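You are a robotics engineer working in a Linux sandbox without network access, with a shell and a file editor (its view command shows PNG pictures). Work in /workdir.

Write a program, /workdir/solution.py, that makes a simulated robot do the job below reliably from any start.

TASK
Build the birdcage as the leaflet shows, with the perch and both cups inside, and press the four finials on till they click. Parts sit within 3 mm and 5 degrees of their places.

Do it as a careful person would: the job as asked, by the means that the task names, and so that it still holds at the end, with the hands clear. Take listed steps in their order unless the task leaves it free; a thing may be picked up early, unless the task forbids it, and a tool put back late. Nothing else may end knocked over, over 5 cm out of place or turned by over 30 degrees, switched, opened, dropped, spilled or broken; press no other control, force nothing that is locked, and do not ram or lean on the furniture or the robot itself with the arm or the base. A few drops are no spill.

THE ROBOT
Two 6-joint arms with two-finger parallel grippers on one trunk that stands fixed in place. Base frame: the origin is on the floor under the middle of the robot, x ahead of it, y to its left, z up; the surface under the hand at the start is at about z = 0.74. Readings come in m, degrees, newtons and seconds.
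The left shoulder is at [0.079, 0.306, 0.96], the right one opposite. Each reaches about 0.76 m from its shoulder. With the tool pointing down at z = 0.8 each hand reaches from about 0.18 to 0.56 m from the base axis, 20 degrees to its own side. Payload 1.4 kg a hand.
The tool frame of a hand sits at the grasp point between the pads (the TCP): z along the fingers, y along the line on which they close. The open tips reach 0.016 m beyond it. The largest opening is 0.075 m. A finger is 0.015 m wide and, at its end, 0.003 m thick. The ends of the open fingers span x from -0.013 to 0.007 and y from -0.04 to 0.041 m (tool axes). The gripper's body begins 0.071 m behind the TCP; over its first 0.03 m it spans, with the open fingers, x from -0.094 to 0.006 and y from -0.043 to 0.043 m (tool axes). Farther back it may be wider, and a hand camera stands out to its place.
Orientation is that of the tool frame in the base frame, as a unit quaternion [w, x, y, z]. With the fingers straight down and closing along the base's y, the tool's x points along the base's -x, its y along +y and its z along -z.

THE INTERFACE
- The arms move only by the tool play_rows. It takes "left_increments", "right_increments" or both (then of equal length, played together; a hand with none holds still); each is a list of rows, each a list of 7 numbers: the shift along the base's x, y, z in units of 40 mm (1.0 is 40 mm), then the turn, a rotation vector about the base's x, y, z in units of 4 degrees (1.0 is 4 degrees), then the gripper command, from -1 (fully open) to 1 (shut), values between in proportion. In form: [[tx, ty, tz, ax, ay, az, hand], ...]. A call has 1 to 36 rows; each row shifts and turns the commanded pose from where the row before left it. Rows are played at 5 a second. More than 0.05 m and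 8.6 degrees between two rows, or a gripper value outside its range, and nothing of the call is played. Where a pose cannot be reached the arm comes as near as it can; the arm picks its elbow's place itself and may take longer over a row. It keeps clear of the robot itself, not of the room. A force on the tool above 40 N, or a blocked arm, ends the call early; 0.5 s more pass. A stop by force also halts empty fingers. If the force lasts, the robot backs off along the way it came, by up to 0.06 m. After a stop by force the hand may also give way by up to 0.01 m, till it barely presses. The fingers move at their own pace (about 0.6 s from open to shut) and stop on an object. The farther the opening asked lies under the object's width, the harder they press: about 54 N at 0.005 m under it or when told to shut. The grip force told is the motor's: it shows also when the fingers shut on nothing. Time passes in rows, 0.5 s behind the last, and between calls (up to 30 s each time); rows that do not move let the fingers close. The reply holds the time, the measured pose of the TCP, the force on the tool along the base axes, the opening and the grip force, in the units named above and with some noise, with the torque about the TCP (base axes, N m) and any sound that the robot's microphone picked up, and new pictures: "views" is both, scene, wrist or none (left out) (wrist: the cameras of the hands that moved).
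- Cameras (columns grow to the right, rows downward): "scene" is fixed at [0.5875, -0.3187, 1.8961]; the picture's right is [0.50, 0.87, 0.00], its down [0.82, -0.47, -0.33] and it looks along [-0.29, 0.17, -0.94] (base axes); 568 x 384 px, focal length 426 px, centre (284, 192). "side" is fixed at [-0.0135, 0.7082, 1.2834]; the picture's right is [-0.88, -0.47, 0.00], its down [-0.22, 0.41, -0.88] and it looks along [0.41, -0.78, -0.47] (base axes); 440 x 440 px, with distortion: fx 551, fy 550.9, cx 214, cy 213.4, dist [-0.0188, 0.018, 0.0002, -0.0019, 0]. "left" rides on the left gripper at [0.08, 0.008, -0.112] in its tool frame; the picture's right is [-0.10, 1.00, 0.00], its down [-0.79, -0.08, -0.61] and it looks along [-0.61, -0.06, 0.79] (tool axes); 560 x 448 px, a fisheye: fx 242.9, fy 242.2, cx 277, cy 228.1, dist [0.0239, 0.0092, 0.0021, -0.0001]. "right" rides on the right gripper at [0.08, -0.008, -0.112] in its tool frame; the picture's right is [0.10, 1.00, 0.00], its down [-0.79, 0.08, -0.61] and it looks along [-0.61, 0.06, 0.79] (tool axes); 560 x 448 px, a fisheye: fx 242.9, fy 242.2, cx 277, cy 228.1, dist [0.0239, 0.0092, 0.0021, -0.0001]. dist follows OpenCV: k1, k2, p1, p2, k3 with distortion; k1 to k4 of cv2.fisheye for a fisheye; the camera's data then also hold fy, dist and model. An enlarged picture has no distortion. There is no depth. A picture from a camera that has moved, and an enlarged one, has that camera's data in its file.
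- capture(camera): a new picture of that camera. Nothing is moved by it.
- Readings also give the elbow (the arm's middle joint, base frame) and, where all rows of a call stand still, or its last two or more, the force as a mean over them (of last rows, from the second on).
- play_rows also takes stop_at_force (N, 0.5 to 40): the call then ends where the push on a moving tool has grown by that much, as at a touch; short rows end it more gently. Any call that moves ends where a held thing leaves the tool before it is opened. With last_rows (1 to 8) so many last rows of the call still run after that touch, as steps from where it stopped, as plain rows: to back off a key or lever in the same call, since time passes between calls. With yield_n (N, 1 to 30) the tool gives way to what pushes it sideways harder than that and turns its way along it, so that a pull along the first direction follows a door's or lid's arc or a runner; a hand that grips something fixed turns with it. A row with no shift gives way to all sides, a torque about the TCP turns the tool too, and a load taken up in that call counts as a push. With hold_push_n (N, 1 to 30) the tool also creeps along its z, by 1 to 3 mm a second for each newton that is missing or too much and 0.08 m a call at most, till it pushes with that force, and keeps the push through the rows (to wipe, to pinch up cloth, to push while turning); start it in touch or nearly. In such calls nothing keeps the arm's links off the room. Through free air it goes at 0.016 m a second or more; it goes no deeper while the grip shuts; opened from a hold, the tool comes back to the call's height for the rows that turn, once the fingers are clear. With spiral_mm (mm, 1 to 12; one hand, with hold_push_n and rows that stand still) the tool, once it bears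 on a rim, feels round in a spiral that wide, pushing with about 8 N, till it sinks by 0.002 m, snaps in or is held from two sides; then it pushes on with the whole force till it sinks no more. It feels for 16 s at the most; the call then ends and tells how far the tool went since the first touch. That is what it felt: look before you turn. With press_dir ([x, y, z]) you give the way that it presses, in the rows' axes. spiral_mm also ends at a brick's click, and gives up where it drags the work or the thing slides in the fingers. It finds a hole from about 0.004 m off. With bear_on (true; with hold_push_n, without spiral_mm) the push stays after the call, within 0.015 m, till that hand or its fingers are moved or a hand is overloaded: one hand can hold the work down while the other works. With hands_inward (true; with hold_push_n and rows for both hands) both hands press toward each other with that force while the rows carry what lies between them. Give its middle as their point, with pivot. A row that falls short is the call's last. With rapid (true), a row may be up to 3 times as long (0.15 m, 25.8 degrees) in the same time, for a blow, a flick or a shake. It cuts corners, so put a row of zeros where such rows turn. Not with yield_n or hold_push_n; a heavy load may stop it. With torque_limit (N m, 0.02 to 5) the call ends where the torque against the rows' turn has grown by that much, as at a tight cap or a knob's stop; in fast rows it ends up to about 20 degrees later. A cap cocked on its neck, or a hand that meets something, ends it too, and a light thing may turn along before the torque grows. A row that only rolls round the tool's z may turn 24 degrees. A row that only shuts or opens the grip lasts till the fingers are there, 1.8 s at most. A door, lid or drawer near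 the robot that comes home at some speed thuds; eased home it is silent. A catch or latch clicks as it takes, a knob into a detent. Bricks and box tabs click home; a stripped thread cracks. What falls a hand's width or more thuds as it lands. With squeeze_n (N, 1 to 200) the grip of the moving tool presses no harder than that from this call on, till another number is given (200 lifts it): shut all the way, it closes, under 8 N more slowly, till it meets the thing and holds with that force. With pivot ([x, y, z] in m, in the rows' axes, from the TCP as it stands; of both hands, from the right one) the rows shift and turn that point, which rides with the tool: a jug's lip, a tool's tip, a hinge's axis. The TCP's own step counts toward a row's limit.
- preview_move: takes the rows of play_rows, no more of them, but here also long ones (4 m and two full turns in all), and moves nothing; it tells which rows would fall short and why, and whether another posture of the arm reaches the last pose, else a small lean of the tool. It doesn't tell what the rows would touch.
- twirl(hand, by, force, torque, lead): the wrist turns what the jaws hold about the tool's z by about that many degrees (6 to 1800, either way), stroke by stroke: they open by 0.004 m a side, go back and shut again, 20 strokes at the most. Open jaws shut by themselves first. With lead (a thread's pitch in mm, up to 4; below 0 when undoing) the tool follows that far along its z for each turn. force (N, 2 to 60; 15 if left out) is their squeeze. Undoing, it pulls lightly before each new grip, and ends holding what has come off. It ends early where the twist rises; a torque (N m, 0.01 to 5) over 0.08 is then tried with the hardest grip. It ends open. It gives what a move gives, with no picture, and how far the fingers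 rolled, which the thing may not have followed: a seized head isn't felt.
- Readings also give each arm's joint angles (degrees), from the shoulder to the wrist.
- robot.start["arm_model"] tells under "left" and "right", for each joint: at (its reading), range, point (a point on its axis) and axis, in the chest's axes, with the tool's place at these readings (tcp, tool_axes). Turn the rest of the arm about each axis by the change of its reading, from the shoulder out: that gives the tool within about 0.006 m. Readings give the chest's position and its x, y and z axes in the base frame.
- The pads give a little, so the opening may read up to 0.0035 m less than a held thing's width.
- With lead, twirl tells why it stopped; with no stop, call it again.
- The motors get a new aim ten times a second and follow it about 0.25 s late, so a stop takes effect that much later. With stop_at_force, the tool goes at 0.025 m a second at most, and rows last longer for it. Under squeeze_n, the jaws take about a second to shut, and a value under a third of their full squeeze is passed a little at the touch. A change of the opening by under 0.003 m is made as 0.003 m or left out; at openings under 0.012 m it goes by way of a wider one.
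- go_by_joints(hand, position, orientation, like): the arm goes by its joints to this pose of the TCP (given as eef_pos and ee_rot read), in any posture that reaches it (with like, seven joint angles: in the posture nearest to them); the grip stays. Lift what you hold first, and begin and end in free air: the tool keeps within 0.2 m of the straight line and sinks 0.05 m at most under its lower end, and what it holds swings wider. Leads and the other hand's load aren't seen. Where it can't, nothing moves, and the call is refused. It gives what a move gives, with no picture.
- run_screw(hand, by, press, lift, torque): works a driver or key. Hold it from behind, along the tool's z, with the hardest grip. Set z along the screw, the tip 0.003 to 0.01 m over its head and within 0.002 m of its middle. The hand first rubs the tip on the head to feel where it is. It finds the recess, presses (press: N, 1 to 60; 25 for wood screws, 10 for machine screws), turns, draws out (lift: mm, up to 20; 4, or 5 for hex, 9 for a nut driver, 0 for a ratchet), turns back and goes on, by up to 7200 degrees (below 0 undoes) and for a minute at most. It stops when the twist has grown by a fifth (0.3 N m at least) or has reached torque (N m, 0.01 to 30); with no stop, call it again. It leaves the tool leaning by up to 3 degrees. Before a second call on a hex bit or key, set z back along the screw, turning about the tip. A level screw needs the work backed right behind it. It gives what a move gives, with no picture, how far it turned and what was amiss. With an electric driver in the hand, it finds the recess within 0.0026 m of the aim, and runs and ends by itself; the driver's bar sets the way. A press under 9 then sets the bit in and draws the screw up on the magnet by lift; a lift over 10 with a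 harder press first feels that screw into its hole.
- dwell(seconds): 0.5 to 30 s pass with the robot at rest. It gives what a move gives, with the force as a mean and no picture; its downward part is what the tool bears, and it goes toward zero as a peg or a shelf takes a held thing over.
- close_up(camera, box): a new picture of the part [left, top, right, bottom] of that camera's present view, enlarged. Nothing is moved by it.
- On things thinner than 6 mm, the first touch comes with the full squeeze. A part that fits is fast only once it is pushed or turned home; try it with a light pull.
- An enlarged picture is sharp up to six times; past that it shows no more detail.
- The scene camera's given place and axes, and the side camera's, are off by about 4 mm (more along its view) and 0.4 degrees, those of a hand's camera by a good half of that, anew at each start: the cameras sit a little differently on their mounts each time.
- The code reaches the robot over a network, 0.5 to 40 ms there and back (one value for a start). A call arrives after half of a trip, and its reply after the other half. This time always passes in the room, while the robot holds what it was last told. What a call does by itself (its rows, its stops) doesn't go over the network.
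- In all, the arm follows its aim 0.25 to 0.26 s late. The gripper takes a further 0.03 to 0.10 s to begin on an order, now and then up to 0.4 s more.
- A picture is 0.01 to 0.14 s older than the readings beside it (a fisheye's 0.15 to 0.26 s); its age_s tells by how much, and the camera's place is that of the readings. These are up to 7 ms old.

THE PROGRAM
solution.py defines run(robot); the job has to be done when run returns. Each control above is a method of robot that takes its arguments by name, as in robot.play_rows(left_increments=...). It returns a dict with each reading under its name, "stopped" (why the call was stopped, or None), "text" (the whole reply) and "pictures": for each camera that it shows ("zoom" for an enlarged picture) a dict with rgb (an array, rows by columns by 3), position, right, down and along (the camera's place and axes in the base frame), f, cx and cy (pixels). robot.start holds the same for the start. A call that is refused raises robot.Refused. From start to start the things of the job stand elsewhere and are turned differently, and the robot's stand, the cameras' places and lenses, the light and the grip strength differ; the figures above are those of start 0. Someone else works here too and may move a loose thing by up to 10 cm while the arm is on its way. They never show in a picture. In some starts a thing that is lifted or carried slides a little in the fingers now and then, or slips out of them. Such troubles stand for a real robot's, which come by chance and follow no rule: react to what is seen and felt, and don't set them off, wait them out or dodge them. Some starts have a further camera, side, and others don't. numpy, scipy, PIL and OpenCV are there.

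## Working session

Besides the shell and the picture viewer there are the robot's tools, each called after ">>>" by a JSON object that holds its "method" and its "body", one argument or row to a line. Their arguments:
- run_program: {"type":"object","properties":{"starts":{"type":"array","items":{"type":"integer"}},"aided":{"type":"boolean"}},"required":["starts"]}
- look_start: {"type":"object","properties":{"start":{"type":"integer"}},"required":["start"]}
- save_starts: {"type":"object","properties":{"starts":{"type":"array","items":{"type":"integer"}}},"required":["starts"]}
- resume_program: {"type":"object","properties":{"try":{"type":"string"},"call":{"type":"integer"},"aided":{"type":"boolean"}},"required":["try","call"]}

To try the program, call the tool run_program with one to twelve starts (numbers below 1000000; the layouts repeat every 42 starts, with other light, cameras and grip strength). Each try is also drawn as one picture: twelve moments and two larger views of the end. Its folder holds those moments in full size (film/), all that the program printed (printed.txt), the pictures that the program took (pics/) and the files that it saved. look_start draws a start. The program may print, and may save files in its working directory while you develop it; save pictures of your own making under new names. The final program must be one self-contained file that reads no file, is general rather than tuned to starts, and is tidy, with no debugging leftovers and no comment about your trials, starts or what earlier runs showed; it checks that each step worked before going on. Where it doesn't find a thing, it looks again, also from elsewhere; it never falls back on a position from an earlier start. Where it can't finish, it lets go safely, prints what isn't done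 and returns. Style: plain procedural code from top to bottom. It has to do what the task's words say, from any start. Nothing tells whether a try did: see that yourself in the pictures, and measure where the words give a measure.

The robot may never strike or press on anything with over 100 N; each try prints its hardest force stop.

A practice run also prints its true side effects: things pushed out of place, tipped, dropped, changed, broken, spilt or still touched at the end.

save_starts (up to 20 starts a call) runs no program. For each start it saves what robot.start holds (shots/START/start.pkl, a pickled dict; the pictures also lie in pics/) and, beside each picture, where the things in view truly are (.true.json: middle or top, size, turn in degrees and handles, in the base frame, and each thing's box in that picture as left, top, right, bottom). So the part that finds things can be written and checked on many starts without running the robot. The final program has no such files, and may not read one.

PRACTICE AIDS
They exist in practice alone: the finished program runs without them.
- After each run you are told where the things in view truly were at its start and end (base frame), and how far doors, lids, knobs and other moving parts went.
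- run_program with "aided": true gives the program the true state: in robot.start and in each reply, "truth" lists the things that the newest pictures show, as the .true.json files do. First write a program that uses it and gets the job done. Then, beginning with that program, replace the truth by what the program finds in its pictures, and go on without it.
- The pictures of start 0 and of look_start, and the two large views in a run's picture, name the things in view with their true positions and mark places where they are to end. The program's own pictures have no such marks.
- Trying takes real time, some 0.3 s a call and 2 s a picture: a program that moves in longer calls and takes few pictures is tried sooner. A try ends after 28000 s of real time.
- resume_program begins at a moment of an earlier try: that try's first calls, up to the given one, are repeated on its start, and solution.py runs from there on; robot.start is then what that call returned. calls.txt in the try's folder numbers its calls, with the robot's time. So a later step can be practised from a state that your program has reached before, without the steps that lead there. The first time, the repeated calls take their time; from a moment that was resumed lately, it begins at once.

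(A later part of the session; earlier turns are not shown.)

```bash
cd /workdir; cat src/30_arms.py src/40_vision.py src/50_motion.py
```

```text
# ---------------------------------------------------------------- the arms

SIDE = {'left': 1, 'right': -1}
LOWEST = np.array([-140, -88, 27, -88, -88, -118]) * DEG
HIGHEST = np.array([140, 118, 175, 88, 88, 118]) * DEG
LINKS = [(2, 1, (0.06, 0, 0.96)), (1, 1, (0.02, 0, 0)), (1, 1, (0, 0, 0.264)), (1, 1, (-0.06, 0, 0.245)),
         (0, -1, (0, 0, 0.074)), (2, 1, (0, 0, 0))]      # axis, its sense, place on the link before
WRIST_TO_TOOL = shift(0.044, 0, 0.1663)
WIDEST = 0.075


def frames(hand, q):
    """The frames of the six joints and of the tool, for one posture or many."""
    q = np.asarray(q)
    T, result = shift(0, 0.3 * SIDE[hand], 0), []
    for k, (axis, sense, offset) in enumerate(LINKS):
        step = np.tile(shift(offset), q.shape[:-1] + (1, 1))
        i, j = (axis + 1) % 3, (axis + 2) % 3
        step[..., i, i] = step[..., j, j] = np.cos(q[..., k])
        step[..., j, i] = sense * np.sin(q[..., k])
        step[..., i, j] = -step[..., j, i]
        T = T @ step
        result.append(T)
    return result + [T @ WRIST_TO_TOOL]


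def joints(hand, T):
    """The posture for a tool pose; out of reach, its elbow angle is negative."""
    x, z = T[..., :3, 0], T[..., :3, 2]
    wrist = (T @ inv(WRIST_TO_TOOL))[..., :3, 3] - [0.06, 0.3 * SIDE[hand], 0.96]
    azimuth = np.arctan2(wrist[..., 1], wrist[..., 0])
    c, s = np.cos(azimuth), np.sin(azimuth)
    pitch = np.arctan2(z[..., 0] * c + z[..., 1] * s, z[..., 2]) % (2 * np.pi)
    yaw = np.arcsin(np.clip(z[..., 1] * c - z[..., 0] * s, -1, 1))
    ahead = np.stack([np.cos(pitch) * c, np.cos(pitch) * s, -np.sin(pitch)], -1)
    roll = np.arctan2((ahead * np.cross(x, z)).sum(-1), (ahead * x).sum(-1))
    out = np.hypot(wrist[..., 0], wrist[..., 1]) - 0.02 - 0.074 * np.sin(pitch)
    up = wrist[..., 2] - 0.074 * np.cos(pitch)
    upper, fore = 0.264, np.hypot(0.06, 0.245)
    cosine = (out ** 2 + up ** 2 - upper ** 2 - fore ** 2) / (2 * upper * fore)
    bent = np.arccos(np.clip(cosine, -1, 1))
    shoulder = np.arctan2(out, up) - np.arctan2(fore * np.sin(bent), upper + fore * np.cos(bent))
    elbow = np.where(cosine > 1, -cosine, bent + np.arctan2(0.06, 0.245))
    return np.stack([azimuth, shoulder, elbow, pitch - shoulder - elbow, yaw, roll], -1)


def leeway(q):
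    """How far a posture is from the joints' limits."""
    return np.minimum(q - LOWEST, HIGHEST - q).min(-1)


def pointing(yaw, tilt=0.0):
    """The tool pointing down, with its camera looking toward yaw and its fingers tilted that way."""
    return turn(yaw * Z) @ turn(-tilt * Y) @ np.diag([-1.0, 1, -1, 1])


def hand_balls(hand, opening):
    """Balls (x, y, z, radius) that fill the fingers but for their very tips, the body and the camera."""
    rows = [(6, 2, -10, 4, 3), (0, 2.7, -15, 4, 3), (-9, 3.5, -20, 3, 3), (-19, 5, -25, 1, 3),
            (-32, 8, -36, -2, 3), (-46, 11, -62, -5, 4), (-62, 13, -80, -7, 4)]
    balls = [(x, side * (opening / MM / 2 + r), z, r) for z, r, back, front, count in rows
             for x in np.linspace(back, front, count) for side in (1, -1)]
    balls += [(x, y, -85, 17) for x in (-78, -44, -10) for y in (-28, 0, 28)]
    balls += [(-44, 0, -110, 38), (-44, 0, -140, 42), (-44, 0, -170, 50)]
    balls += [(78, 8 * SIDE[hand], -118, 23), (50, 0, -128, 14), (20, 0, -128, 14)]
    return np.array(balls) * MM


def arm_balls(hand, q):
    """Balls along the upper arm, the forearm and the wrist, for many postures."""
    f = [T[..., :3, 3] for T in frames(hand, q)]
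    middles = [f[a] + s * (f[a + 1] - f[a]) for a in (1, 2) for s in (0.25, 0.5, 0.75, 1)] + [(f[3] + f[4]) / 2]
    return np.concatenate([np.stack(middles, -2), np.full(np.shape(q)[:-1] + (len(middles), 1), 0.05)], -1)


def part_balls(part):
    """Balls on a grid that fill a part's blocks."""
    balls = []
    for low, high in part['blocks']:
        r = min((high - low).min() / 2, 0.01)
        lines = [np.linspace(a + r, b - r, int(np.ceil((b - a - 2 * r) / 0.022 - 1e-6)) + 1) for a, b in zip(low, high)]
        balls += [(*middle, r) for middle in itertools.product(*lines)]
    return np.array(balls)


def carried(T, balls):
    """Balls moved by one pose or by many."""
    middles = balls[..., :3] @ np.swapaxes(T[..., :3, :3], -1, -2) + T[..., None, :3, 3]
    return np.concatenate([middles, np.broadcast_to(balls[..., 3:], middles.shape[:-1] + (1,))], -1)


def gap(balls, bodies):
    """The least distance from each set of balls to the bodies, up to 0.05 m."""
    flat = balls.reshape(-1, 4)
    result = np.full(len(flat), 0.05)
    for part, T in bodies:
        local = (flat[:, :3] - T[:3, 3]) @ T[:3, :3]
        for low, high in part['blocks']:
            out = np.maximum(low - local, local - high)
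            far = out.max(1)
            near = np.nonzero(far - flat[:, 3] < result)[0]
            distance = norm(np.maximum(out[near], 0)) + np.minimum(far[near], 0) - flat[near, 3]
            result[near] = np.minimum(result[near], distance)
    return result.reshape(balls.shape[:-1]).min(-1)


def bulk(*blocks):
    part = shape()
    for low, high in blocks:
        box(part, low, high)
    return finish(part, *blocks)


TABLE_TOP = (bulk(((-500, -2000, 0), (2000, 2000, TABLE / MM))), np.eye(4))
TRUNK = (bulk(((-150, -440, 800), (170, 440, 880)), ((-60, -45, 880), (50, 45, 1400))), np.eye(4))
PLATFORM = (bulk(((-150, -430, 810), (168, 430, 875))), np.eye(4))
ARM_BULK = {1: bulk(((-45, -50, -40), (45, 50, 300))), 2: bulk(((-100, -50, -40), (40, 50, 285))),
            6: bulk(((-94, -50, -215), (6, 50, -50)), ((0, -25, -140), (95, 25, -100)),
                    ((-40, -25, -50), (6, 25, 14)))}      # by the index of the frame that carries it


# ---------------------------------------------------------------- pictures

def camera(picture):
    """A picture with its camera's pose as a matrix."""
    T = np.eye(4)
    u, _, v = np.linalg.svd(np.array([picture['right'], picture['down'], picture['along']]).T)
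    T[:3, :3], T[:3, 3] = u @ v, picture['position']
    return dict(picture, T=T, fy=picture.get('fy', picture['f']), model=picture.get('model'), maps={})


def bend(cam, theta):
    return theta * (1 + sum(k * theta ** (2 * i + 2) for i, k in enumerate(cam['dist'])))


def project(cam, points):
    p = (np.asarray(points) - cam['T'][:3, 3]) @ cam['T'][:3, :3]
    if cam['model'] == 'fisheye':
        r = np.hypot(p[..., 0], p[..., 1]) + 1e-12
        xy = p[..., :2] * (bend(cam, np.arctan2(r, p[..., 2])) / r)[..., None]
    else:
        xy = p[..., :2] / np.maximum(p[..., 2:], 1e-4)
        if cam['model'] == 'radial':
            k1, k2, p1, p2, k3 = cam['dist']
            x, y = np.clip(xy[..., 0], -2, 2), np.clip(xy[..., 1], -2, 2)
            r2 = x * x + y * y
            scale = 1 + r2 * (k1 + r2 * (k2 + r2 * k3))
            xy = np.stack([x * scale + 2 * p1 * x * y + p2 * (r2 + 2 * x * x),
                           y * scale + p1 * (r2 + 2 * y * y) + 2 * p2 * x * y], -1)
    return xy * [cam['f'], cam['fy']] + [cam['cx'] - 0.5, cam['cy'] - 0.5]


def ray(cam, pixels):
    xy = (np.asarray(pixels, float) - [cam['cx'] - 0.5, cam['cy'] - 0.5]) / [cam['f'], cam['fy']]
    r = norm(xy)[..., None] + 1e-12
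    theta = np.arctan(r)
    if cam['model'] == 'fisheye':
        theta = r
        for _ in range(6):
            theta = theta * r / bend(cam, theta)
    return np.concatenate([xy / r * np.sin(theta), np.cos(theta)], -1) @ cam['T'][:3, :3].T


def on_level(cam, pixels, z):
    d = ray(cam, pixels)
    return cam['T'][:3, 3] + d * (z - cam['T'][2, 3]) / np.minimum(d[..., 2:], -1e-6)


def in_frame(cam, pixels, border=3):
    rows, columns = cam['rgb'].shape[:2]
    inside = (pixels > border).all(-1) & (pixels < [columns - 1 - border, rows - 1 - border]).all(-1)
    if cam['model'] == 'fisheye':
        inside &= norm(pixels - [cam['cx'], cam['cy']]) < 272 - border
    return inside


def colour_map(cam, colour):
    """How well each pixel fits a material's colour, from 0 to 1."""
    if colour not in cam['maps']:
        if 'hsv' not in cam['maps']:
            smooth = cv2.GaussianBlur(cam['rgb'].astype(np.float32), (0, 0), 0.8)
            cam['maps']['hsv'] = cv2.cvtColor(smooth / 255, cv2.COLOR_RGB2HSV)
        hue, saturation, value = cv2.split(cam['maps']['hsv'])
        middle, width, soft, least, most, darkest, brightest = HUES[colour]
        fit = np.clip((width - np.abs(wrap(hue - middle, 360))) / soft + 1, 0, 1)
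        fit *= np.clip(np.minimum(saturation - least, most - saturation) / 0.1 + 1, 0, 1)
        fit *= np.clip(np.minimum(value / darkest, brightest / (value + 1e-3)) * 2 - 1, 0, 1)
        cam['maps'][colour] = fit.astype(np.float32)
    return cam['maps'][colour]


def toned(cam):
    """The picture on a scale that gives edges in the shade their due."""
    if 'toned' not in cam['maps']:
        cam['maps']['toned'] = cv2.GaussianBlur(np.sqrt(cam['rgb'].astype(np.float32) + 6), (0, 0), 0.7)
    return cam['maps']['toned']


def sample(image, pixels):
    flat = pixels.reshape(len(pixels), -1, 2).astype(np.float32)
    values = cv2.remap(image, flat[..., 0], flat[..., 1], cv2.INTER_LINEAR, borderMode=cv2.BORDER_REPLICATE)
    return values.reshape(pixels.shape[:-1] + image.shape[2:])


# ---------------------------------------------------------------- fitting shapes to pictures

def hidden(eye, points, bodies, grow=-0.25 * MM):
    """Which points the bodies, as (shape, pose), hide from the eye."""
    result = np.zeros(len(points), bool)
    for part, T in bodies:
        back = inv(T)
        start = apply(back, eye)
        way = apply(back, points) - start
        length2 = (way * way).sum(1)
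        for s in part['solids']:
            to = s['middle'] - start
            along = np.clip(way @ to / length2, 0, 1)
            near = np.nonzero((norm(along[:, None] * way - to) < s['radius'] + abs(grow)) & ~result)[0]
            if len(near):
                height = s['planes'][:, :3] @ start + s['planes'][:, 3] - grow - part.get('blur', 0)
                rate = way[near] @ s['planes'][:, :3].T
                t = -height / np.where(np.abs(rate) < 1e-12, 1e-12, rate)
                enter = np.where(rate < 0, t, 0).max(1)
                leave = np.where(rate >= 0, t, 1).min(1)
                result[near] = (enter < leave) & (enter < 1) & (enter > 0)
    return result


def outline_points(eye, part, T):
    """Points of a body's edges that face the eye: place, tangent, way into the material, colour, is-outline."""
    e = apply(inv(T), eye)
    p, tangent, n1, n2, colour = np.split(part['edges'], [3, 6, 9, 12], 1)
    view = unit(e - p)
    f1, f2 = (view * n1).sum(1), (view * n2).sum(1)
    front, other = np.where((f1 > f2)[:, None], n1, n2), np.where((f1 > f2)[:, None], n2, n1)
    inward = -unit(other - front * (other * front).sum(1, keepdims=True))
    rows = [np.c_[p, tangent, inward, colour, np.minimum(f1, f2) < 0][np.maximum(f1, f2) > 0.08]]
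    middle, axis, r, nr, nz, colour = np.split(part['turned'], [3, 6, 7, 8, 9], 1)
    height = ((e - middle) * axis).sum(1, keepdims=True)
    across = e - middle - height * axis
    cosine = (r - nz * height / np.maximum(nr, 1e-6)) / (norm(across)[:, None] + 1e-9)
    sine = np.sqrt(np.maximum(1 - cosine ** 2, 0))
    for sign in (1, -1):
        out = unit(across) * cosine + np.cross(axis, unit(across)) * sine * sign
        p, normal = middle + r * out, nr * out + nz * axis
        rows.append(np.c_[p, unit(np.cross(normal, e - p)), -normal, colour, np.ones(len(p))][sine[:, 0] > 0.1])
    rows = np.vstack(rows)
    rows[:, :3] = apply(T, rows[:, :3])
    rows[:, 3:6], rows[:, 6:9] = rows[:, 3:6] @ T[:3, :3].T, rows[:, 6:9] @ T[:3, :3].T
    return rows


def expected_edges(cam, bodies, others, twists):
    """Where a picture should show the bodies' edges, and how the twists would move them."""
    eye = cam['T'][:3, 3]
    rows = np.vstack([outline_points(eye, part, T) for part, T in bodies])
    rows = rows[in_frame(cam, project(cam, rows[:, :3]))]
    rows = rows[~hidden(eye, rows[:, :3], bodies + others)]
    p = rows[:, :3]
    pixels = project(cam, p)
    slope = np.stack([project(cam, p + 1e-5 * a) - pixels for a in (X, Y, Z)], -1) / 1e-5
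    along = np.einsum('nij,nj->ni', slope, rows[:, 3:6])
    across = unit(along)[:, ::-1] * [1, -1]
    across *= np.sign(np.einsum('nij,nj,ni->n', slope, rows[:, 6:9], across) + 1e-12)[:, None]
    motion = twists[None, :, :3] + np.cross(twists[None, :, 3:], p[:, None])
    keep = norm(along) > 0.2 * np.linalg.norm(slope, axis=(1, 2))
    return {'pixels': pixels[keep], 'across': across[keep], 'colour': rows[keep, 9].astype(int),
            'outer': rows[keep, 10] > 0, 'moves': np.einsum('nij,nmj->nim', slope, motion)[keep], 'points': p[keep]}


def edge_maps(cam, colour, level):
    """For 16 directions, how strong an edge with this colour on its inner side lies near each spot."""
    key = (colour, level)
    if key not in cam['maps']:
        if level == 0:
            gx, gy = (cv2.Sobel(toned(cam), cv2.CV_32F, *d, scale=0.125) for d in ((1, 0), (0, 1)))
            xx, xy, yy = (gx * gx).sum(-1), (gx * gy).sum(-1), (gy * gy).sum(-1)
            total, fit, maps = xx + yy + 1e-9, colour_map(cam, COLOURS[colour]), []
            broad = np.sqrt(sum((cv2.GaussianBlur(g, (0, 0), 2.5) ** 2).sum(-1) for g in (gx, gy)))
            sharp = np.maximum(np.sqrt(total) - broad, 0) * 1.5
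            strength = sharp ** 2 / (sharp ** 2 + FAINT ** 2)
            for c, s in zip(np.cos(np.arange(16) * np.pi / 8), np.sin(np.arange(16) * np.pi / 8)):
                share = (c * c * xx + 2 * c * s * xy + s * s * yy) / total
                inner = np.roll(fit, (-round(2 * s), -round(2 * c)), (0, 1))
                outer = np.roll(fit, (round(2 * s), round(2 * c)), (0, 1))
                share *= share
                maps.append(strength * share * share * (0.1 + inner * (0.9 - 0.3 * outer)))
        else:
            finer = edge_maps(cam, colour, level - 1)
            maps = [cv2.dilate(m, np.ones((2, 2)), anchor=(0, 0))[::2, ::2] for m in finer['sharp']]
        soft = [cv2.GaussianBlur(cv2.dilate(m, np.ones((3, 3))), (0, 0), 0.8) + 0.3 * m for m in maps]
        cam['maps'][key] = {'sharp': maps, 'soft': np.array(soft)}
    return cam['maps'][key]


def match(cam, e, pick, guesses, level):
    """For each guess of the twists' amounts, how many of the picked edges then lie on the picture's."""
    score = np.zeros(len(guesses))
    for colour in np.unique(e['colour'][pick]):
        k = pick[e['colour'][pick] == colour]
        maps = edge_maps(cam, colour, level)['soft']
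        bins = np.round(np.arctan2(e['across'][k, 1], e['across'][k, 0]) / (np.pi / 8)).astype(int) % 16
        u, v = (np.clip((e['pixels'][k, i] + 0.5 + guesses @ e['moves'][k, i].T) / 2 ** level,
                        0, maps.shape[2 - i] - 1).astype(int) for i in (0, 1))
        score += maps[bins, v, u].sum(1)
    return score


def search(views, count=600):
    """The amounts of the twists that lay the expected edges best on the pictures' edges."""
    picks = [RNG.permutation(len(e['pixels']))[:260] for _, e in views]
    moves = np.vstack([np.einsum('ni,nim->nm', e['across'][k], e['moves'][k]) for (_, e), k in zip(views, picks)])
    metric = moves.T @ moves / len(moves)
    size = len(metric)
    top = int(np.clip(np.log2(np.sqrt(np.trace(metric)) / 1.5 + 1e-9), 0, 4))
    guesses = np.vstack([np.zeros(size), RNG.normal(size=(3 * count, size)) * 1.2])
    for level in [top] + list(range(top, -1, -1)) + [0]:
        score = -0.004 * (guesses ** 2).sum(1)
        score += sum(match(cam, e, pick, guesses, level) for (cam, e), pick in zip(views, picks)) / len(moves)
        best = guesses[np.argsort(-score)[:count // 15]]
        spread = np.linalg.cholesky(inv(metric * size / (1.3 * 2 ** level) ** 2 + 3 * np.eye(size)))
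        steps = RNG.normal(size=(count, size)) @ spread.T * RNG.uniform(0.3, 1.2, (count, 1))
        guesses = np.vstack([best, best[(RNG.random(count) ** 2 * len(best)).astype(int)] + steps])
    return best[0]


def measure(cam, e, reach):
    """How far across each expected edge the picture's edge lies (pixels), and how clear it is."""
    steps = np.arange(-reach - 4, reach + 4.1, 0.5)
    along = e['across'][:, ::-1] * [1, -1]
    line = e['pixels'][:, None] + steps[:, None] * e['across'][:, None]
    profile = sum(sample(toned(cam), line + k * along[:, None]) for k in (-2, -1, 0, 1, 2)) / 5
    slope = norm(profile[:, 2:] - profile[:, :-2])
    inner = np.zeros(line.shape[:2])
    for colour in np.unique(e['colour']):
        k = e['colour'] == colour
        inner[k] = sample(colour_map(cam, COLOURS[colour]), line[k] + 2 * e['across'][k, None])
    a, b, c = slope[:, 5:-7], slope[:, 6:-6], slope[:, 7:-5]
    sharp = np.maximum(b - np.minimum(slope[:, :-12], slope[:, 12:]), 0) * 1.2
    offset = steps[7:-7] + 0.25 * (a - c) / np.minimum(a - 2 * b + c, -1e-9)
    clear = ((b >= a) & (b > c)) * sharp ** 2 / (sharp ** 2 + FAINT ** 2) * (0.25 + 0.75 * inner[:, 7:-7])
    pick = (clear * b ** 0.3 * np.exp(-(steps[7:-7] / reach) ** 2)).argmax(1)
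    rows = np.arange(len(pick))
    return np.clip(offset[rows, pick], -reach - 1, reach + 1), clear[rows, pick]


def fit(cams, bodies, twists, others=(), wide=True):
    """Move the bodies together, along the twists, onto their edges in the pictures.

    Gives the motion, the share of the edges that were found, their number and what is still unsure."""
    amounts, size = np.zeros(len(twists)), len(twists)
    result = {'move': np.eye(4), 'share': 0.0, 'count': 0, 'unsure': twists, 'twist': np.zeros(6)}
    for reach in [0] * (2 if wide else 0) + [3, 2, 1.5, 1.5]:
        move = twist(amounts @ twists)
        moved = [(part, move @ T) for part, T in bodies]
        views = [(cam, expected_edges(cam, moved, list(others) + cam.get('screens', []), twists)) for cam in cams]
        views = [(cam, e) for cam, e in views if len(e['pixels']) > 3]
        if sum(len(e['pixels']) for _, e in views) < 12:
            return result
        if reach == 0:
            scale = 0.35 if amounts.any() else 1.0
            amounts = amounts + scale * search([(cam, dict(e, moves=e['moves'] * scale)) for cam, e in views])
            continue
        offset, clear = np.hstack([measure(cam, e, reach) for cam, e in views])
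        moves = np.vstack([np.einsum('ni,nim->nm', e['across'], e['moves']) for _, e in views])
        step = np.zeros(size)
        for width in (reach, reach / 2, reach / 3, reach / 3):
            weight = clear / (1 + ((offset - moves @ step) / width) ** 2) ** 2 / PIXEL_NOISE ** 2
            information = (moves.T * weight) @ moves + np.eye(size)
            step = np.linalg.solve(information, moves.T @ (weight * offset) - amounts)
        amounts = amounts + step
    found = clear * (np.abs(offset - moves @ step) < 0.9)
    return {'move': twist(amounts @ twists), 'share': found.mean(), 'count': len(found), 'twist': amounts @ twists,
            'unsure': np.linalg.cholesky(inv(information)).T @ twists}


# ---------------------------------------------------------------- moving the arms

ARMS = {}       # per hand: commanded and read pose, grip, load, and the errors of its readings
THINGS = {}     # name -> pose, of all that stands on the table or in the cage
PLACED = {}     # name -> pose on the cage's floor, of the parts that are built in

# The errors: joint offsets, a twist of the base, a twist of the tool, and one that holds only nearby.
ERROR_SPREAD = np.r_[np.array([1.5, 2.5, 2.5, 3.5, 2.5, 2.5]) * DEG, [7 * MM] * 3, [0.4 * DEG] * 3,
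                     [3 * MM] * 3, [0.7 * DEG] * 3, [1.2 * MM] * 3, [0.3 * DEG] * 3]
STIFFNESS = 2200    # of a hand that presses down, N per m
PARKED = np.array([60, -30, 110, 70, 0, 0]) * DEG


class Trouble(Exception):
    """A step went wrong and has to be looked at anew."""


def reading(reply, hand):
    T = shift(reply[hand + '_eef_pos'])
    T[:3, :3] = Rotation.from_quat(np.roll(reply[hand + '_ee_rot'], -1)).as_matrix()
    return T


def take_readings(reply):
    for hand, arm in ARMS.items():
        arm.update(read=reading(reply, hand), opening=reply[hand + '_opening'],
                   force=np.array(reply[hand + '_force']))


def true_tool(hand, q=None, error=None):
    """Where the tool really is at these joint readings, by default the present ones."""
    e = ARMS[hand]['error'] if error is None else error
    q = joints(hand, ARMS[hand]['read']) if q is None else q
    return twist(e[6:12]) @ frames(hand, q + e[:6])[-1] @ twist(e[12:18] + e[18:])


def posture(hand, T):
    """The joint readings that really bring the tool to these poses."""
    e = ARMS[hand]['error']
    return joints(hand, inv(twist(e[6:12])) @ T @ inv(twist(e[12:18] + e[18:]))) - e[:6]


def play(robot, hand, postures, **options):
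    """Command the postures, one a row; gives the reason if the robot stopped early."""
    arm, rows = ARMS[hand], []
    for T in frames(hand, np.array(postures))[-1]:
        rows.append([*(T[:3, 3] - arm['aim'][:3, 3]) / 0.04, *rotation_of(T @ inv(arm['aim'])) / (4 * DEG), arm['grip']])
        arm['aim'] = T
    for k in range(0, len(rows), 36):
        reply = robot.play_rows(**{hand + '_increments': np.array(rows[k:k + 36]).tolist()}, **options)
        take_readings(reply)
        arm['heard'] += reply['text']
        stopped = reply['stopped'] or ('out of reach' if 'out of reach' in reply['text'] else None)
        if stopped:
            arm['aim'] = arm['read']
        if arm['load'] and arm['opening'] < grip_of(arm['load'][0])['width'] / 2:
            name, arm['load'] = arm['load'][0], None
            raise Trouble(f'the {name} slipped out of the fingers')
        if stopped:
            return stopped
    return None


def aimed(hand):
    return joints(hand, ARMS[hand]['aim'])


def between(a, b, count):
    """Poses from just after a up to b on the straight line."""
    way = rotation_of(b @ inv(a))
    return np.array([shift(s * (b[:3, 3] - a[:3, 3])) @ about(a[:3, 3], s * way) @ a
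                     for s in (np.arange(count) + 1) / count])


def paced(hand, path, step):
    """Rows along a chain of postures, gentle at both ends."""
    dense = np.vstack([np.linspace(a, b, 30, endpoint=False) for a, b in zip(path, path[1:])] + [path[-1]])
    T = frames(hand, dense)[-1]
    turns = Rotation.from_matrix(T[1:, :3, :3] @ np.swapaxes(T[:-1, :3, :3], 1, 2)).magnitude()
    turns = np.maximum(turns, np.abs(np.diff(dense, axis=0)).max(1))
    cost = np.r_[0, np.cumsum(np.maximum(norm(np.diff(T[:, :3, 3], axis=0)) / step, turns / (7 * DEG)))]
    speeds = [min(1, 0.35 * (k + 1), 0.35 * (count - k)) for count in [int(cost[-1]) + 3] for k in range(count)]
    marks = np.cumsum(speeds) / sum(speeds) * cost[-1]
    return np.stack([np.interp(marks, cost, column) for column in dense.T], 1)


def go(robot, hand, path, step=0.035):
    """Move through free air along a chain of postures."""
    stopped = play(robot, hand, paced(hand, [aimed(hand), *path], step))
    if stopped:
        raise Trouble(f'the {hand} arm was stopped: {stopped}')
    arm = ARMS[hand]        # the robot's own aim creeps away from the sum of the rows, so follow it
    arm['aim'] = between(arm['aim'], arm['read'], 4)[0]


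def line(robot, hand, T, step=0.015):
    go(robot, hand, posture(hand, between(true_tool(hand, aimed(hand)), T, 6)), step)


def set_grip(robot, hand, opening, **options):
    ARMS[hand]['grip'] = float(np.clip(1 - 2 * opening / WIDEST, -1, 1))
    return play(robot, hand, [aimed(hand)], **options)


def bodies_of(names):
    return [(shape_of(name), THINGS[name]) for name in names]


def arm_bodies(hand):
    e = ARMS[hand]['error']
    links = frames(hand, joints(hand, ARMS[hand]['read']) + e[:6])
    return [(part, twist(e[6:12]) @ links[k]) for k, part in ARM_BULK.items()]


def load_pose(hand):
    return true_tool(hand) @ ARMS[hand]['load'][1]


def load_bodies(hand):
    return [(shape_of(ARMS[hand]['load'][0]), load_pose(hand))] if ARMS[hand]['load'] else []


def other(hand):
    return 'left' if hand == 'right' else 'right'


def obstacles(*but):
    return [TABLE_TOP, TRUNK] + bodies_of(name for name in THINGS if name not in but)


def surroundings(hand):
    return obstacles() + arm_bodies(other(hand)) + load_bodies(other(hand))


def room_for(hand, q, opening, bodies, load=None):
    """The least gap that the arm and its load, as (name, pose in the tool), leave in each posture."""
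    balls = hand_balls(hand, opening)
    if load:
        balls = np.vstack([balls, carried(load[1], part_balls(shape_of(load[0])))])
    e = ARMS[hand]['error']
    return gap(np.concatenate([carried(true_tool(hand, q), balls),
                               carried(twist(e[6:12]), arm_balls(hand, q + e[:6]))], -2), bodies)


def free_path(hand, goal):
    """Postures that lead to the goal clear of everything: straight, or by a way point or two."""
    arm, start = ARMS[hand], aimed(hand)
    bodies = surroundings(hand)
    ends = np.array([start, goal])
    end_room, end_place = room_for(hand, ends, arm['opening'], bodies, arm['load']), true_tool(hand, ends)[:, :3, 3]

    def clear(a, b):
        q = np.linspace(a, b, int(np.abs(b - a).max() / (2 * DEG)) + 2)
        away = norm(true_tool(hand, q)[:, None, :3, 3] - end_place)
        need = np.minimum((np.minimum(end_room, end_room * 0.7) - MM + 0.15 * away).min(1), 0.02)
        return all((room_for(hand, q[k], arm['opening'], bodies, arm['load']) > need[k]).all()
                   for k in (slice(2, None, 5), slice(None)) if len(q[k]))

    if clear(start, goal):
        return [goal]
    reached = [[start], [goal]]
    for attempt in range(400):
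        side = attempt % 2
        wide = min(attempt / 60, 1.5)
        T = shift(RNG.normal(size=3) * 0.05 * wide + Z * (0.03 + 0.012 * (attempt % 17))) @ true_tool(hand, ends[side])
        way = posture(hand, T) + RNG.normal(size=6) * 0.1 * wide
        if leeway(way) < 0:
            way = ends[side] + (PARKED * [0, 1, 1, 1, 1, 1] - ends[side]) * [0, 1, 1, 1, 1, 0] * RNG.uniform(0.1, 1)
        if clear(ends[side], way):
            reached[side].append(way)
            for across in reached[1 - side][:1] + reached[1 - side][1:][-3:]:
                if clear(way, across):
                    return [across, way, goal] if side else [way, across, goal]
    raise Trouble(f'the {hand} arm finds no free way')


def travel(robot, hand, goal):
    if np.abs(goal - aimed(hand)).max() > 1.5 * DEG:
        go(robot, hand, free_path(hand, goal), 0.03 if ARMS[hand]['load'] else 0.04)


def park(robot, hand):
    travel(robot, hand, PARKED * [SIDE[hand], 1, 1, 1, 1, 1])
```

```bash
cd /workdir; cat src/55_looking.py src/60_survey.py
```

```text
# ---------------------------------------------------------------- looking with a hand's camera

def enlarged(robot, name, cam, points, least=40):
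    """A close-up of a camera's view that holds these points."""
    pixels = project(cam, points)
    rows, columns = cam['rgb'].shape[:2]
    aspect = np.array([columns / rows if name == 'scene' else 1, 1])
    half = min(max((np.ptp(pixels, axis=0) / aspect).max() / 2 + 6, least), rows / 2.7) * aspect
    middle = np.clip((pixels.min(0) + pixels.max(0)) / 2, half, [columns, rows] - half)
    reply = robot.close_up(camera=name, box=[int(v) for v in (*(middle - half), *(middle + half))])
    return dict(camera(reply['pictures']['zoom']), T=cam['T'], screens=cam['screens'])


def corners_of(bodies):
    return np.vstack([apply(T, s['corners']) for part, T in bodies for s in part['solids']])


def mount(hand, cams):
    """Give pictures of a hand the camera's true place, and the fingers and other arm as screens."""
    arm, tool = ARMS[hand], true_tool(hand)
    fingers = dict(finger_shape(arm['opening'] / MM / 2), blur=1.5 * MM)
    for cam in cams:
        cam.update(T=tool @ arm['mount'], screens=[(fingers, tool)] + arm_bodies(other(hand)))
    return cams


def snapshot(robot, hand):
    cam = camera(robot.capture(camera=hand)['pictures'][hand])
    ARMS[hand]['read'] = cam['T'] @ inv(ARMS[hand]['told mount'])
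    return mount(hand, [cam])[0]


def find_mount(hand, picture):
    """Where a hand's camera really sits, from the open fingers in its picture."""
    arm, cam = ARMS[hand], camera(picture)
    arm['told mount'] = cam['T'] = inv(arm['read']) @ cam['T']
    fits = [fit([cam], [(finger_shape(37.45), np.eye(4))], freedom(cam['T'], [2.5] * 3, [0.25] * 3)) for _ in range(3)]
    arm['mount'] = inv(max(fits, key=lambda f: f['share'])['move']) @ cam['T']


def error_slopes(hand):
    """The twist of the true tool for a unit of each error."""
    e, back = ARMS[hand]['error'], inv(true_tool(hand))
    moves = [true_tool(hand, error=e + 1e-6 * step) @ back for step in np.eye(len(e))]
    return np.array([np.r_[T[:3, 3], T[2, 1], T[0, 2], T[1, 0]] for T in moves]).T / 1e-6


def forget_nearby(hand):
    """What was learnt about the error nearby fades as the arm moves on."""
    arm, q = ARMS[hand], joints(hand, ARMS[hand]['read'])
    keep = np.r_[np.ones(18), [np.exp(-norm(q - arm['looked from']) - 0.01)] * 6]
    arm['error'] = arm['error'] * keep
    arm['doubt'] = arm['doubt'] * np.outer(keep, keep) + np.diag((1 - keep ** 2) * ERROR_SPREAD ** 2)
    arm['looked from'] = q


def locate(hand, cams, names, slack, wide=True, least=0.4):
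    """Fit things to a hand's pictures, and share the correction between the arm's errors and their place.

    Slack is how far (mm) the things may have slid on the table, all together."""
    arm = ARMS[hand]
    forget_nearby(hand)
    mount(hand, cams)
    bodies, slopes = bodies_of(names), error_slopes(hand)
    middle = corners_of(bodies).mean(0)
    size = norm((corners_of(bodies) - middle)[:, :2]).max()
    own = freedom(shift(middle), (slack, slack, 0), (0, 0, min(slack * MM / size / DEG, 15)))
    spread = slopes @ arm['doubt'] @ slopes.T + own.T @ own
    twists = np.linalg.cholesky(spread).T
    screens = [PLATFORM] + bodies_of(name for name in THINGS if name not in names)
    screens += load_bodies(hand) + load_bodies(other(hand))
    found = fit(cams, bodies, twists, screens, wide)
    for _ in range(2):
        if found['share'] < least + 0.15:
            found = max(found, fit(cams, bodies, twists * 1.5, screens), key=lambda f: f['share'])
    if found['share'] < least:
        return False
    seen = np.linalg.solve(spread, found['twist'])
    slid = twist(own.T @ own @ seen)
    tool = slid @ inv(found['move']) @ true_tool(hand)
    gain = arm['doubt'] @ slopes.T @ inv(spread)
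    arm['error'] = arm['error'] - arm['doubt'] @ slopes.T @ seen
    arm['doubt'] = arm['doubt'] - gain @ (spread - found['unsure'].T @ found['unsure']) @ gain.T
    for _ in range(2):
        rest = inv(true_tool(hand)) @ tool
        arm['error'][18:] += np.r_[rest[:3, 3], rotation_of(rest)]
    for name in names:
        THINGS[name] = slid @ THINGS[name]
    mount(hand, cams)
    return True


def viewpoints(hand, point, distances, room, tilts=(-15, 0, 15, 30, 45)):
    """Clear postures from which the hand looks at a point."""
    poses = [shift(point) @ pointing(yaw, tilt) @ shift(0, 0, -d) for yaw in np.arange(24) * 15 * DEG
             for tilt in np.array(tilts) * DEG for d in distances]
    q = posture(hand, np.array(poses))
    q = q[leeway(q) > 10 * DEG]
    return q[room_for(hand, q, WIDEST, surroundings(hand)) > room] if len(q) else q


def calibrate(robot, hand, sights):
    """Learn an arm's errors by looking at things whose places are known, from postures far apart."""
    used = []
    for names, slack in sights:
        options = viewpoints(hand, corners_of(bodies_of(names)).mean(0), (0.15, 0.2, 0.25), 0.045)
        options = options[np.abs(options[:, 5]) < 75 * DEG]
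        if len(options):
            apart = np.min([norm((options - q) * [1, 1, 1, 1, 1, 0.5]) for q in used], 0) if used else leeway(options)
            travel(robot, hand, options[apart.argmax()])
            if locate(hand, [snapshot(robot, hand)], names, slack):
                used.append(aimed(hand))
    return len(used)


# ---------------------------------------------------------------- finding things from above

WORK_AREA = ((0.16, 0.76), (-0.8, 0.62))      # in x and in y


def covered(cam, points):
    """Which points are out of the picture, or show behind or in front of a known thing."""
    eye = cam['T'][:3, 3]
    beyond = on_level(cam, project(cam, points), TABLE - MM)
    return ~in_frame(cam, project(cam, points)) | hidden(eye, beyond, [PLATFORM] + bodies_of(THINGS) + cam['screens'])


def scan(cam, bodies, yaws, count):
    """The likeliest few places for bodies that are given in a frame standing on the table."""
    size = norm(corners_of(bodies)[:, :2]).max()
    cell, grain = (0.11, 0.005) if size > 0.05 else (0.05, 0.002)
    colours = np.unique(np.hstack([part['edges'][:, 12] for part, _ in bodies])).astype(int)
    fits = np.max([colour_map(cam, COLOURS[c]) for c in colours], 0)
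    coloured = on_level(cam, np.argwhere(fits > 0.3)[:, ::-1], TABLE + 0.01)[:, :2]
    shifts = np.array(list(itertools.product(np.arange(-0.55 * cell, 0.55 * cell, grain), repeat=2)))
    found = []
    for middle in itertools.product(*(np.arange(low, high, cell) + cell / 2 for low, high in WORK_AREA)):
        if (np.abs(coloured - middle).max(1) < cell / 2 + size / 4).sum() < (100 if size > 0.05 else 2):
            continue
        spots = np.c_[shifts + middle, np.full(len(shifts), TABLE + 0.008)]
        free = shifts[~covered(cam, spots)]
        level = int(np.clip(np.log2(grain * cam['f'] / norm(spots[0] - cam['T'][:3, 3])) + 0.6, 0, 3))
        for yaw in yaws if len(free) else []:
            moved = [(part, place(*middle, TABLE, yaw) @ T) for part, T in bodies]
            e = expected_edges(cam, moved, [], np.eye(6)[:2])
            pick = RNG.permutation(len(e['pixels']))[:200]
            if len(pick) > 20:
                score = match(cam, e, pick, free, level) / (len(pick) + 10)
                found.append((score.max(), *(free[score.argmax()] + middle), yaw))
    best = []
    for _, x, y, yaw in sorted(found, reverse=True):
        if len(best) < count and all(np.hypot(x - T[0, 3], y - T[1, 3]) > min(size, 0.04) for T in best):
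            best.append(place(x, y, TABLE, yaw))
    return best


def overlap(cam, part, T):
    """How well a body's silhouette and the patch of its colour round it cover each other, from 0 to 1."""
    hull = cv2.convexHull((project(cam, corners_of([(part, T)])) * 16).astype(np.int32))
    inside = cv2.fillConvexPoly(np.zeros(cam['rgb'].shape[:2], np.float32), hull, 1, shift=4)
    size = int(np.sqrt(inside.sum()) / 3) * 2 + 1
    seen = colour_map(cam, COLOURS[int(part['edges'][0, 12])]) * cv2.dilate(inside, np.ones((size, size)))
    return np.minimum(seen, inside).sum() / (np.maximum(seen, inside).sum() + 1)


def examine(robot, source, cam, guess, variants):
    """Fit each variant of a thing to a close-up round a guess: the best one's share, index and place."""
    bodies = [[(part, guess @ T) for part, T in variant] for variant in variants]
    zoom = enlarged(robot, source, cam, corners_of(sum(bodies, [])), 26)
    size = norm(corners_of(variants[0])[:, :2]).max()
    ahead = unit(guess[:3, 3] - cam['T'][:3, 3])
    twists = np.vstack([freedom(guess, (4, 4, 0), (0, 0, min(0.3 / size, 20))), np.r_[ahead * 6 * MM, 0, 0, 0]])
    fits = [fit([zoom], variant, twists, [PLATFORM] + bodies_of(THINGS)) for variant in bodies]
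    covers = [overlap(zoom, variant[0][0], f['move'] @ variant[0][1]) for f, variant in zip(fits, bodies)]
    k = int(np.argmax([f['share'] + 2.5 * cover for f, cover in zip(fits, covers)]))
    T = fits[k]['move'] @ guess
    return max(fits[k]['share'], covers[k] - 0.3), k, place(*on_level(cam, project(cam, T[:3, 3]), TABLE)[:2], TABLE, yaw_of(T))


def rests_of(name):
    """The ways a loose thing may lie on the table: the yaws to scan, and the poses to tell apart up close."""
    half = turn(np.pi * Z)
    return {'floor': (np.arange(0, 180, 8), [np.eye(4), half]), 'roof': (np.arange(0, 180, 8), [np.eye(4)]),
            'rack': ([0], [np.eye(4)]), 'leaflet': (np.arange(-15, 16, 5), [np.eye(4)]),
            'finial': (np.arange(0, 360, 45), [turn(a * DEG * Z) @ LYING for a in range(0, 360, 60)] + [np.eye(4)])
            }.get(kind_of(name), ([0], [np.eye(4)]))


def spot(robot, source, cam, names):
    """Look for things of one kind in a picture, and enter those that are found."""
    names = [name for name in names if name in missing() or name == 'leaflet' and name not in THINGS]
    if not names:
        return
    yaws, rests = rests_of(names[0])
    inner = {'rack': IN_RACK, 'floor': PLACED}.get(names[0], {})
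    variants = [[(shape_of(names[0]), rest)] + [(shape_of(n), rest @ T) for n, T in inner.items()] for rest in rests]
    doubtful = []
    for guess in scan(cam, variants[0], np.array(yaws) * DEG, len(names) + 3):
        if names and not covered(cam, guess[None, :3, 3] + 0.008 * Z)[0]:
            share, k, T = examine(robot, source, cam, guess, variants)
            if share > 0.55:
                THINGS[names.pop(0)] = T @ rests[k]
            elif share > 0.35:
                doubtful.append((share, T @ rests[k]))
    for name, (_, T) in zip(names, sorted(doubtful, key=lambda d: -d[0])):
        THINGS[name] = T


def from_above(robot):
    cam = camera(robot.capture(camera='scene')['pictures']['scene'])
    return dict(cam, screens=arm_bodies('left') + arm_bodies('right'))


def spot_all(robot, source, cam):
    for names in (['floor'], ['roof'], ['leaflet']):
        spot(robot, source, cam, names)
    if 'rack' not in THINGS:
        spot(robot, source, cam, ['rack'])
        THINGS.update({name: THINGS['rack'] @ T for name, T in IN_RACK.items() if 'rack' in THINGS})
    THINGS.update({name: THINGS['floor'] @ T for name, T in PLACED.items() if 'floor' in THINGS})
    for names in (['water cup'], FINIALS, ['seed cup']):
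        spot(robot, source, cam, names)


def missing():
    held = [arm['load'][0] for arm in ARMS.values() if arm['load']]
    return [name for name in ['floor', 'rack', 'roof', *CUPS, *FINIALS] if name not in [*THINGS, *held]]


def loose():
    return [name for name in ['roof', *CUPS, *FINIALS] if name in THINGS and name not in PLACED]


def forget_moved(robot, cam):
    """Forget the loose things that a picture from above no longer shows at their places."""
    for name in loose():
        T = THINGS.pop(name)
        guess = place(*apply(T, grip_of(name)['point'])[:2], TABLE, yaw_of(T))
        if covered(cam, guess[None, :3, 3] + 0.008 * Z)[0] \
                or examine(robot, 'scene', cam, guess, [[(shape_of(name), inv(guess) @ T)]])[0] > 0.4:
            THINGS[name] = T


def survey(robot, anew=False):
    """Find whatever is not known, from above and failing that with the hands' cameras."""
    if missing() or anew:
        for hand in ARMS:
            park(robot, hand)
        cam = from_above(robot)
        forget_moved(robot, cam)
        spot_all(robot, 'scene', cam)
    for x, y in itertools.product((0.45, 0.28, 0.6), (-0.15, -0.45, 0.15)):
        hand = 'left' if y > 0 else 'right'
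        options = viewpoints(hand, (x, y, TABLE), (0.22, 0.3), 0.045) if missing() and not ARMS[hand]['load'] else []
        if len(options):
            park(robot, other(hand))
            travel(robot, hand, options[leeway(options).argmax()])
            spot_all(robot, hand, snapshot(robot, hand))
    if missing():
        raise Trouble('nowhere to be seen: ' + ', '.join(missing()))


def wake(robot):
    THINGS.clear()
    PLACED.clear()
    for hand in SIDE:
        T = reading(robot.start, hand)
        ARMS[hand] = {'aim': T, 'grip': -1.0, 'load': None, 'heard': '', 'error': np.zeros(len(ERROR_SPREAD)),
                      'doubt': np.diag(ERROR_SPREAD ** 2), 'looked from': joints(hand, T)}
    take_readings(robot.start)
    for hand in SIDE:
        find_mount(hand, robot.start['pictures'][hand])
```

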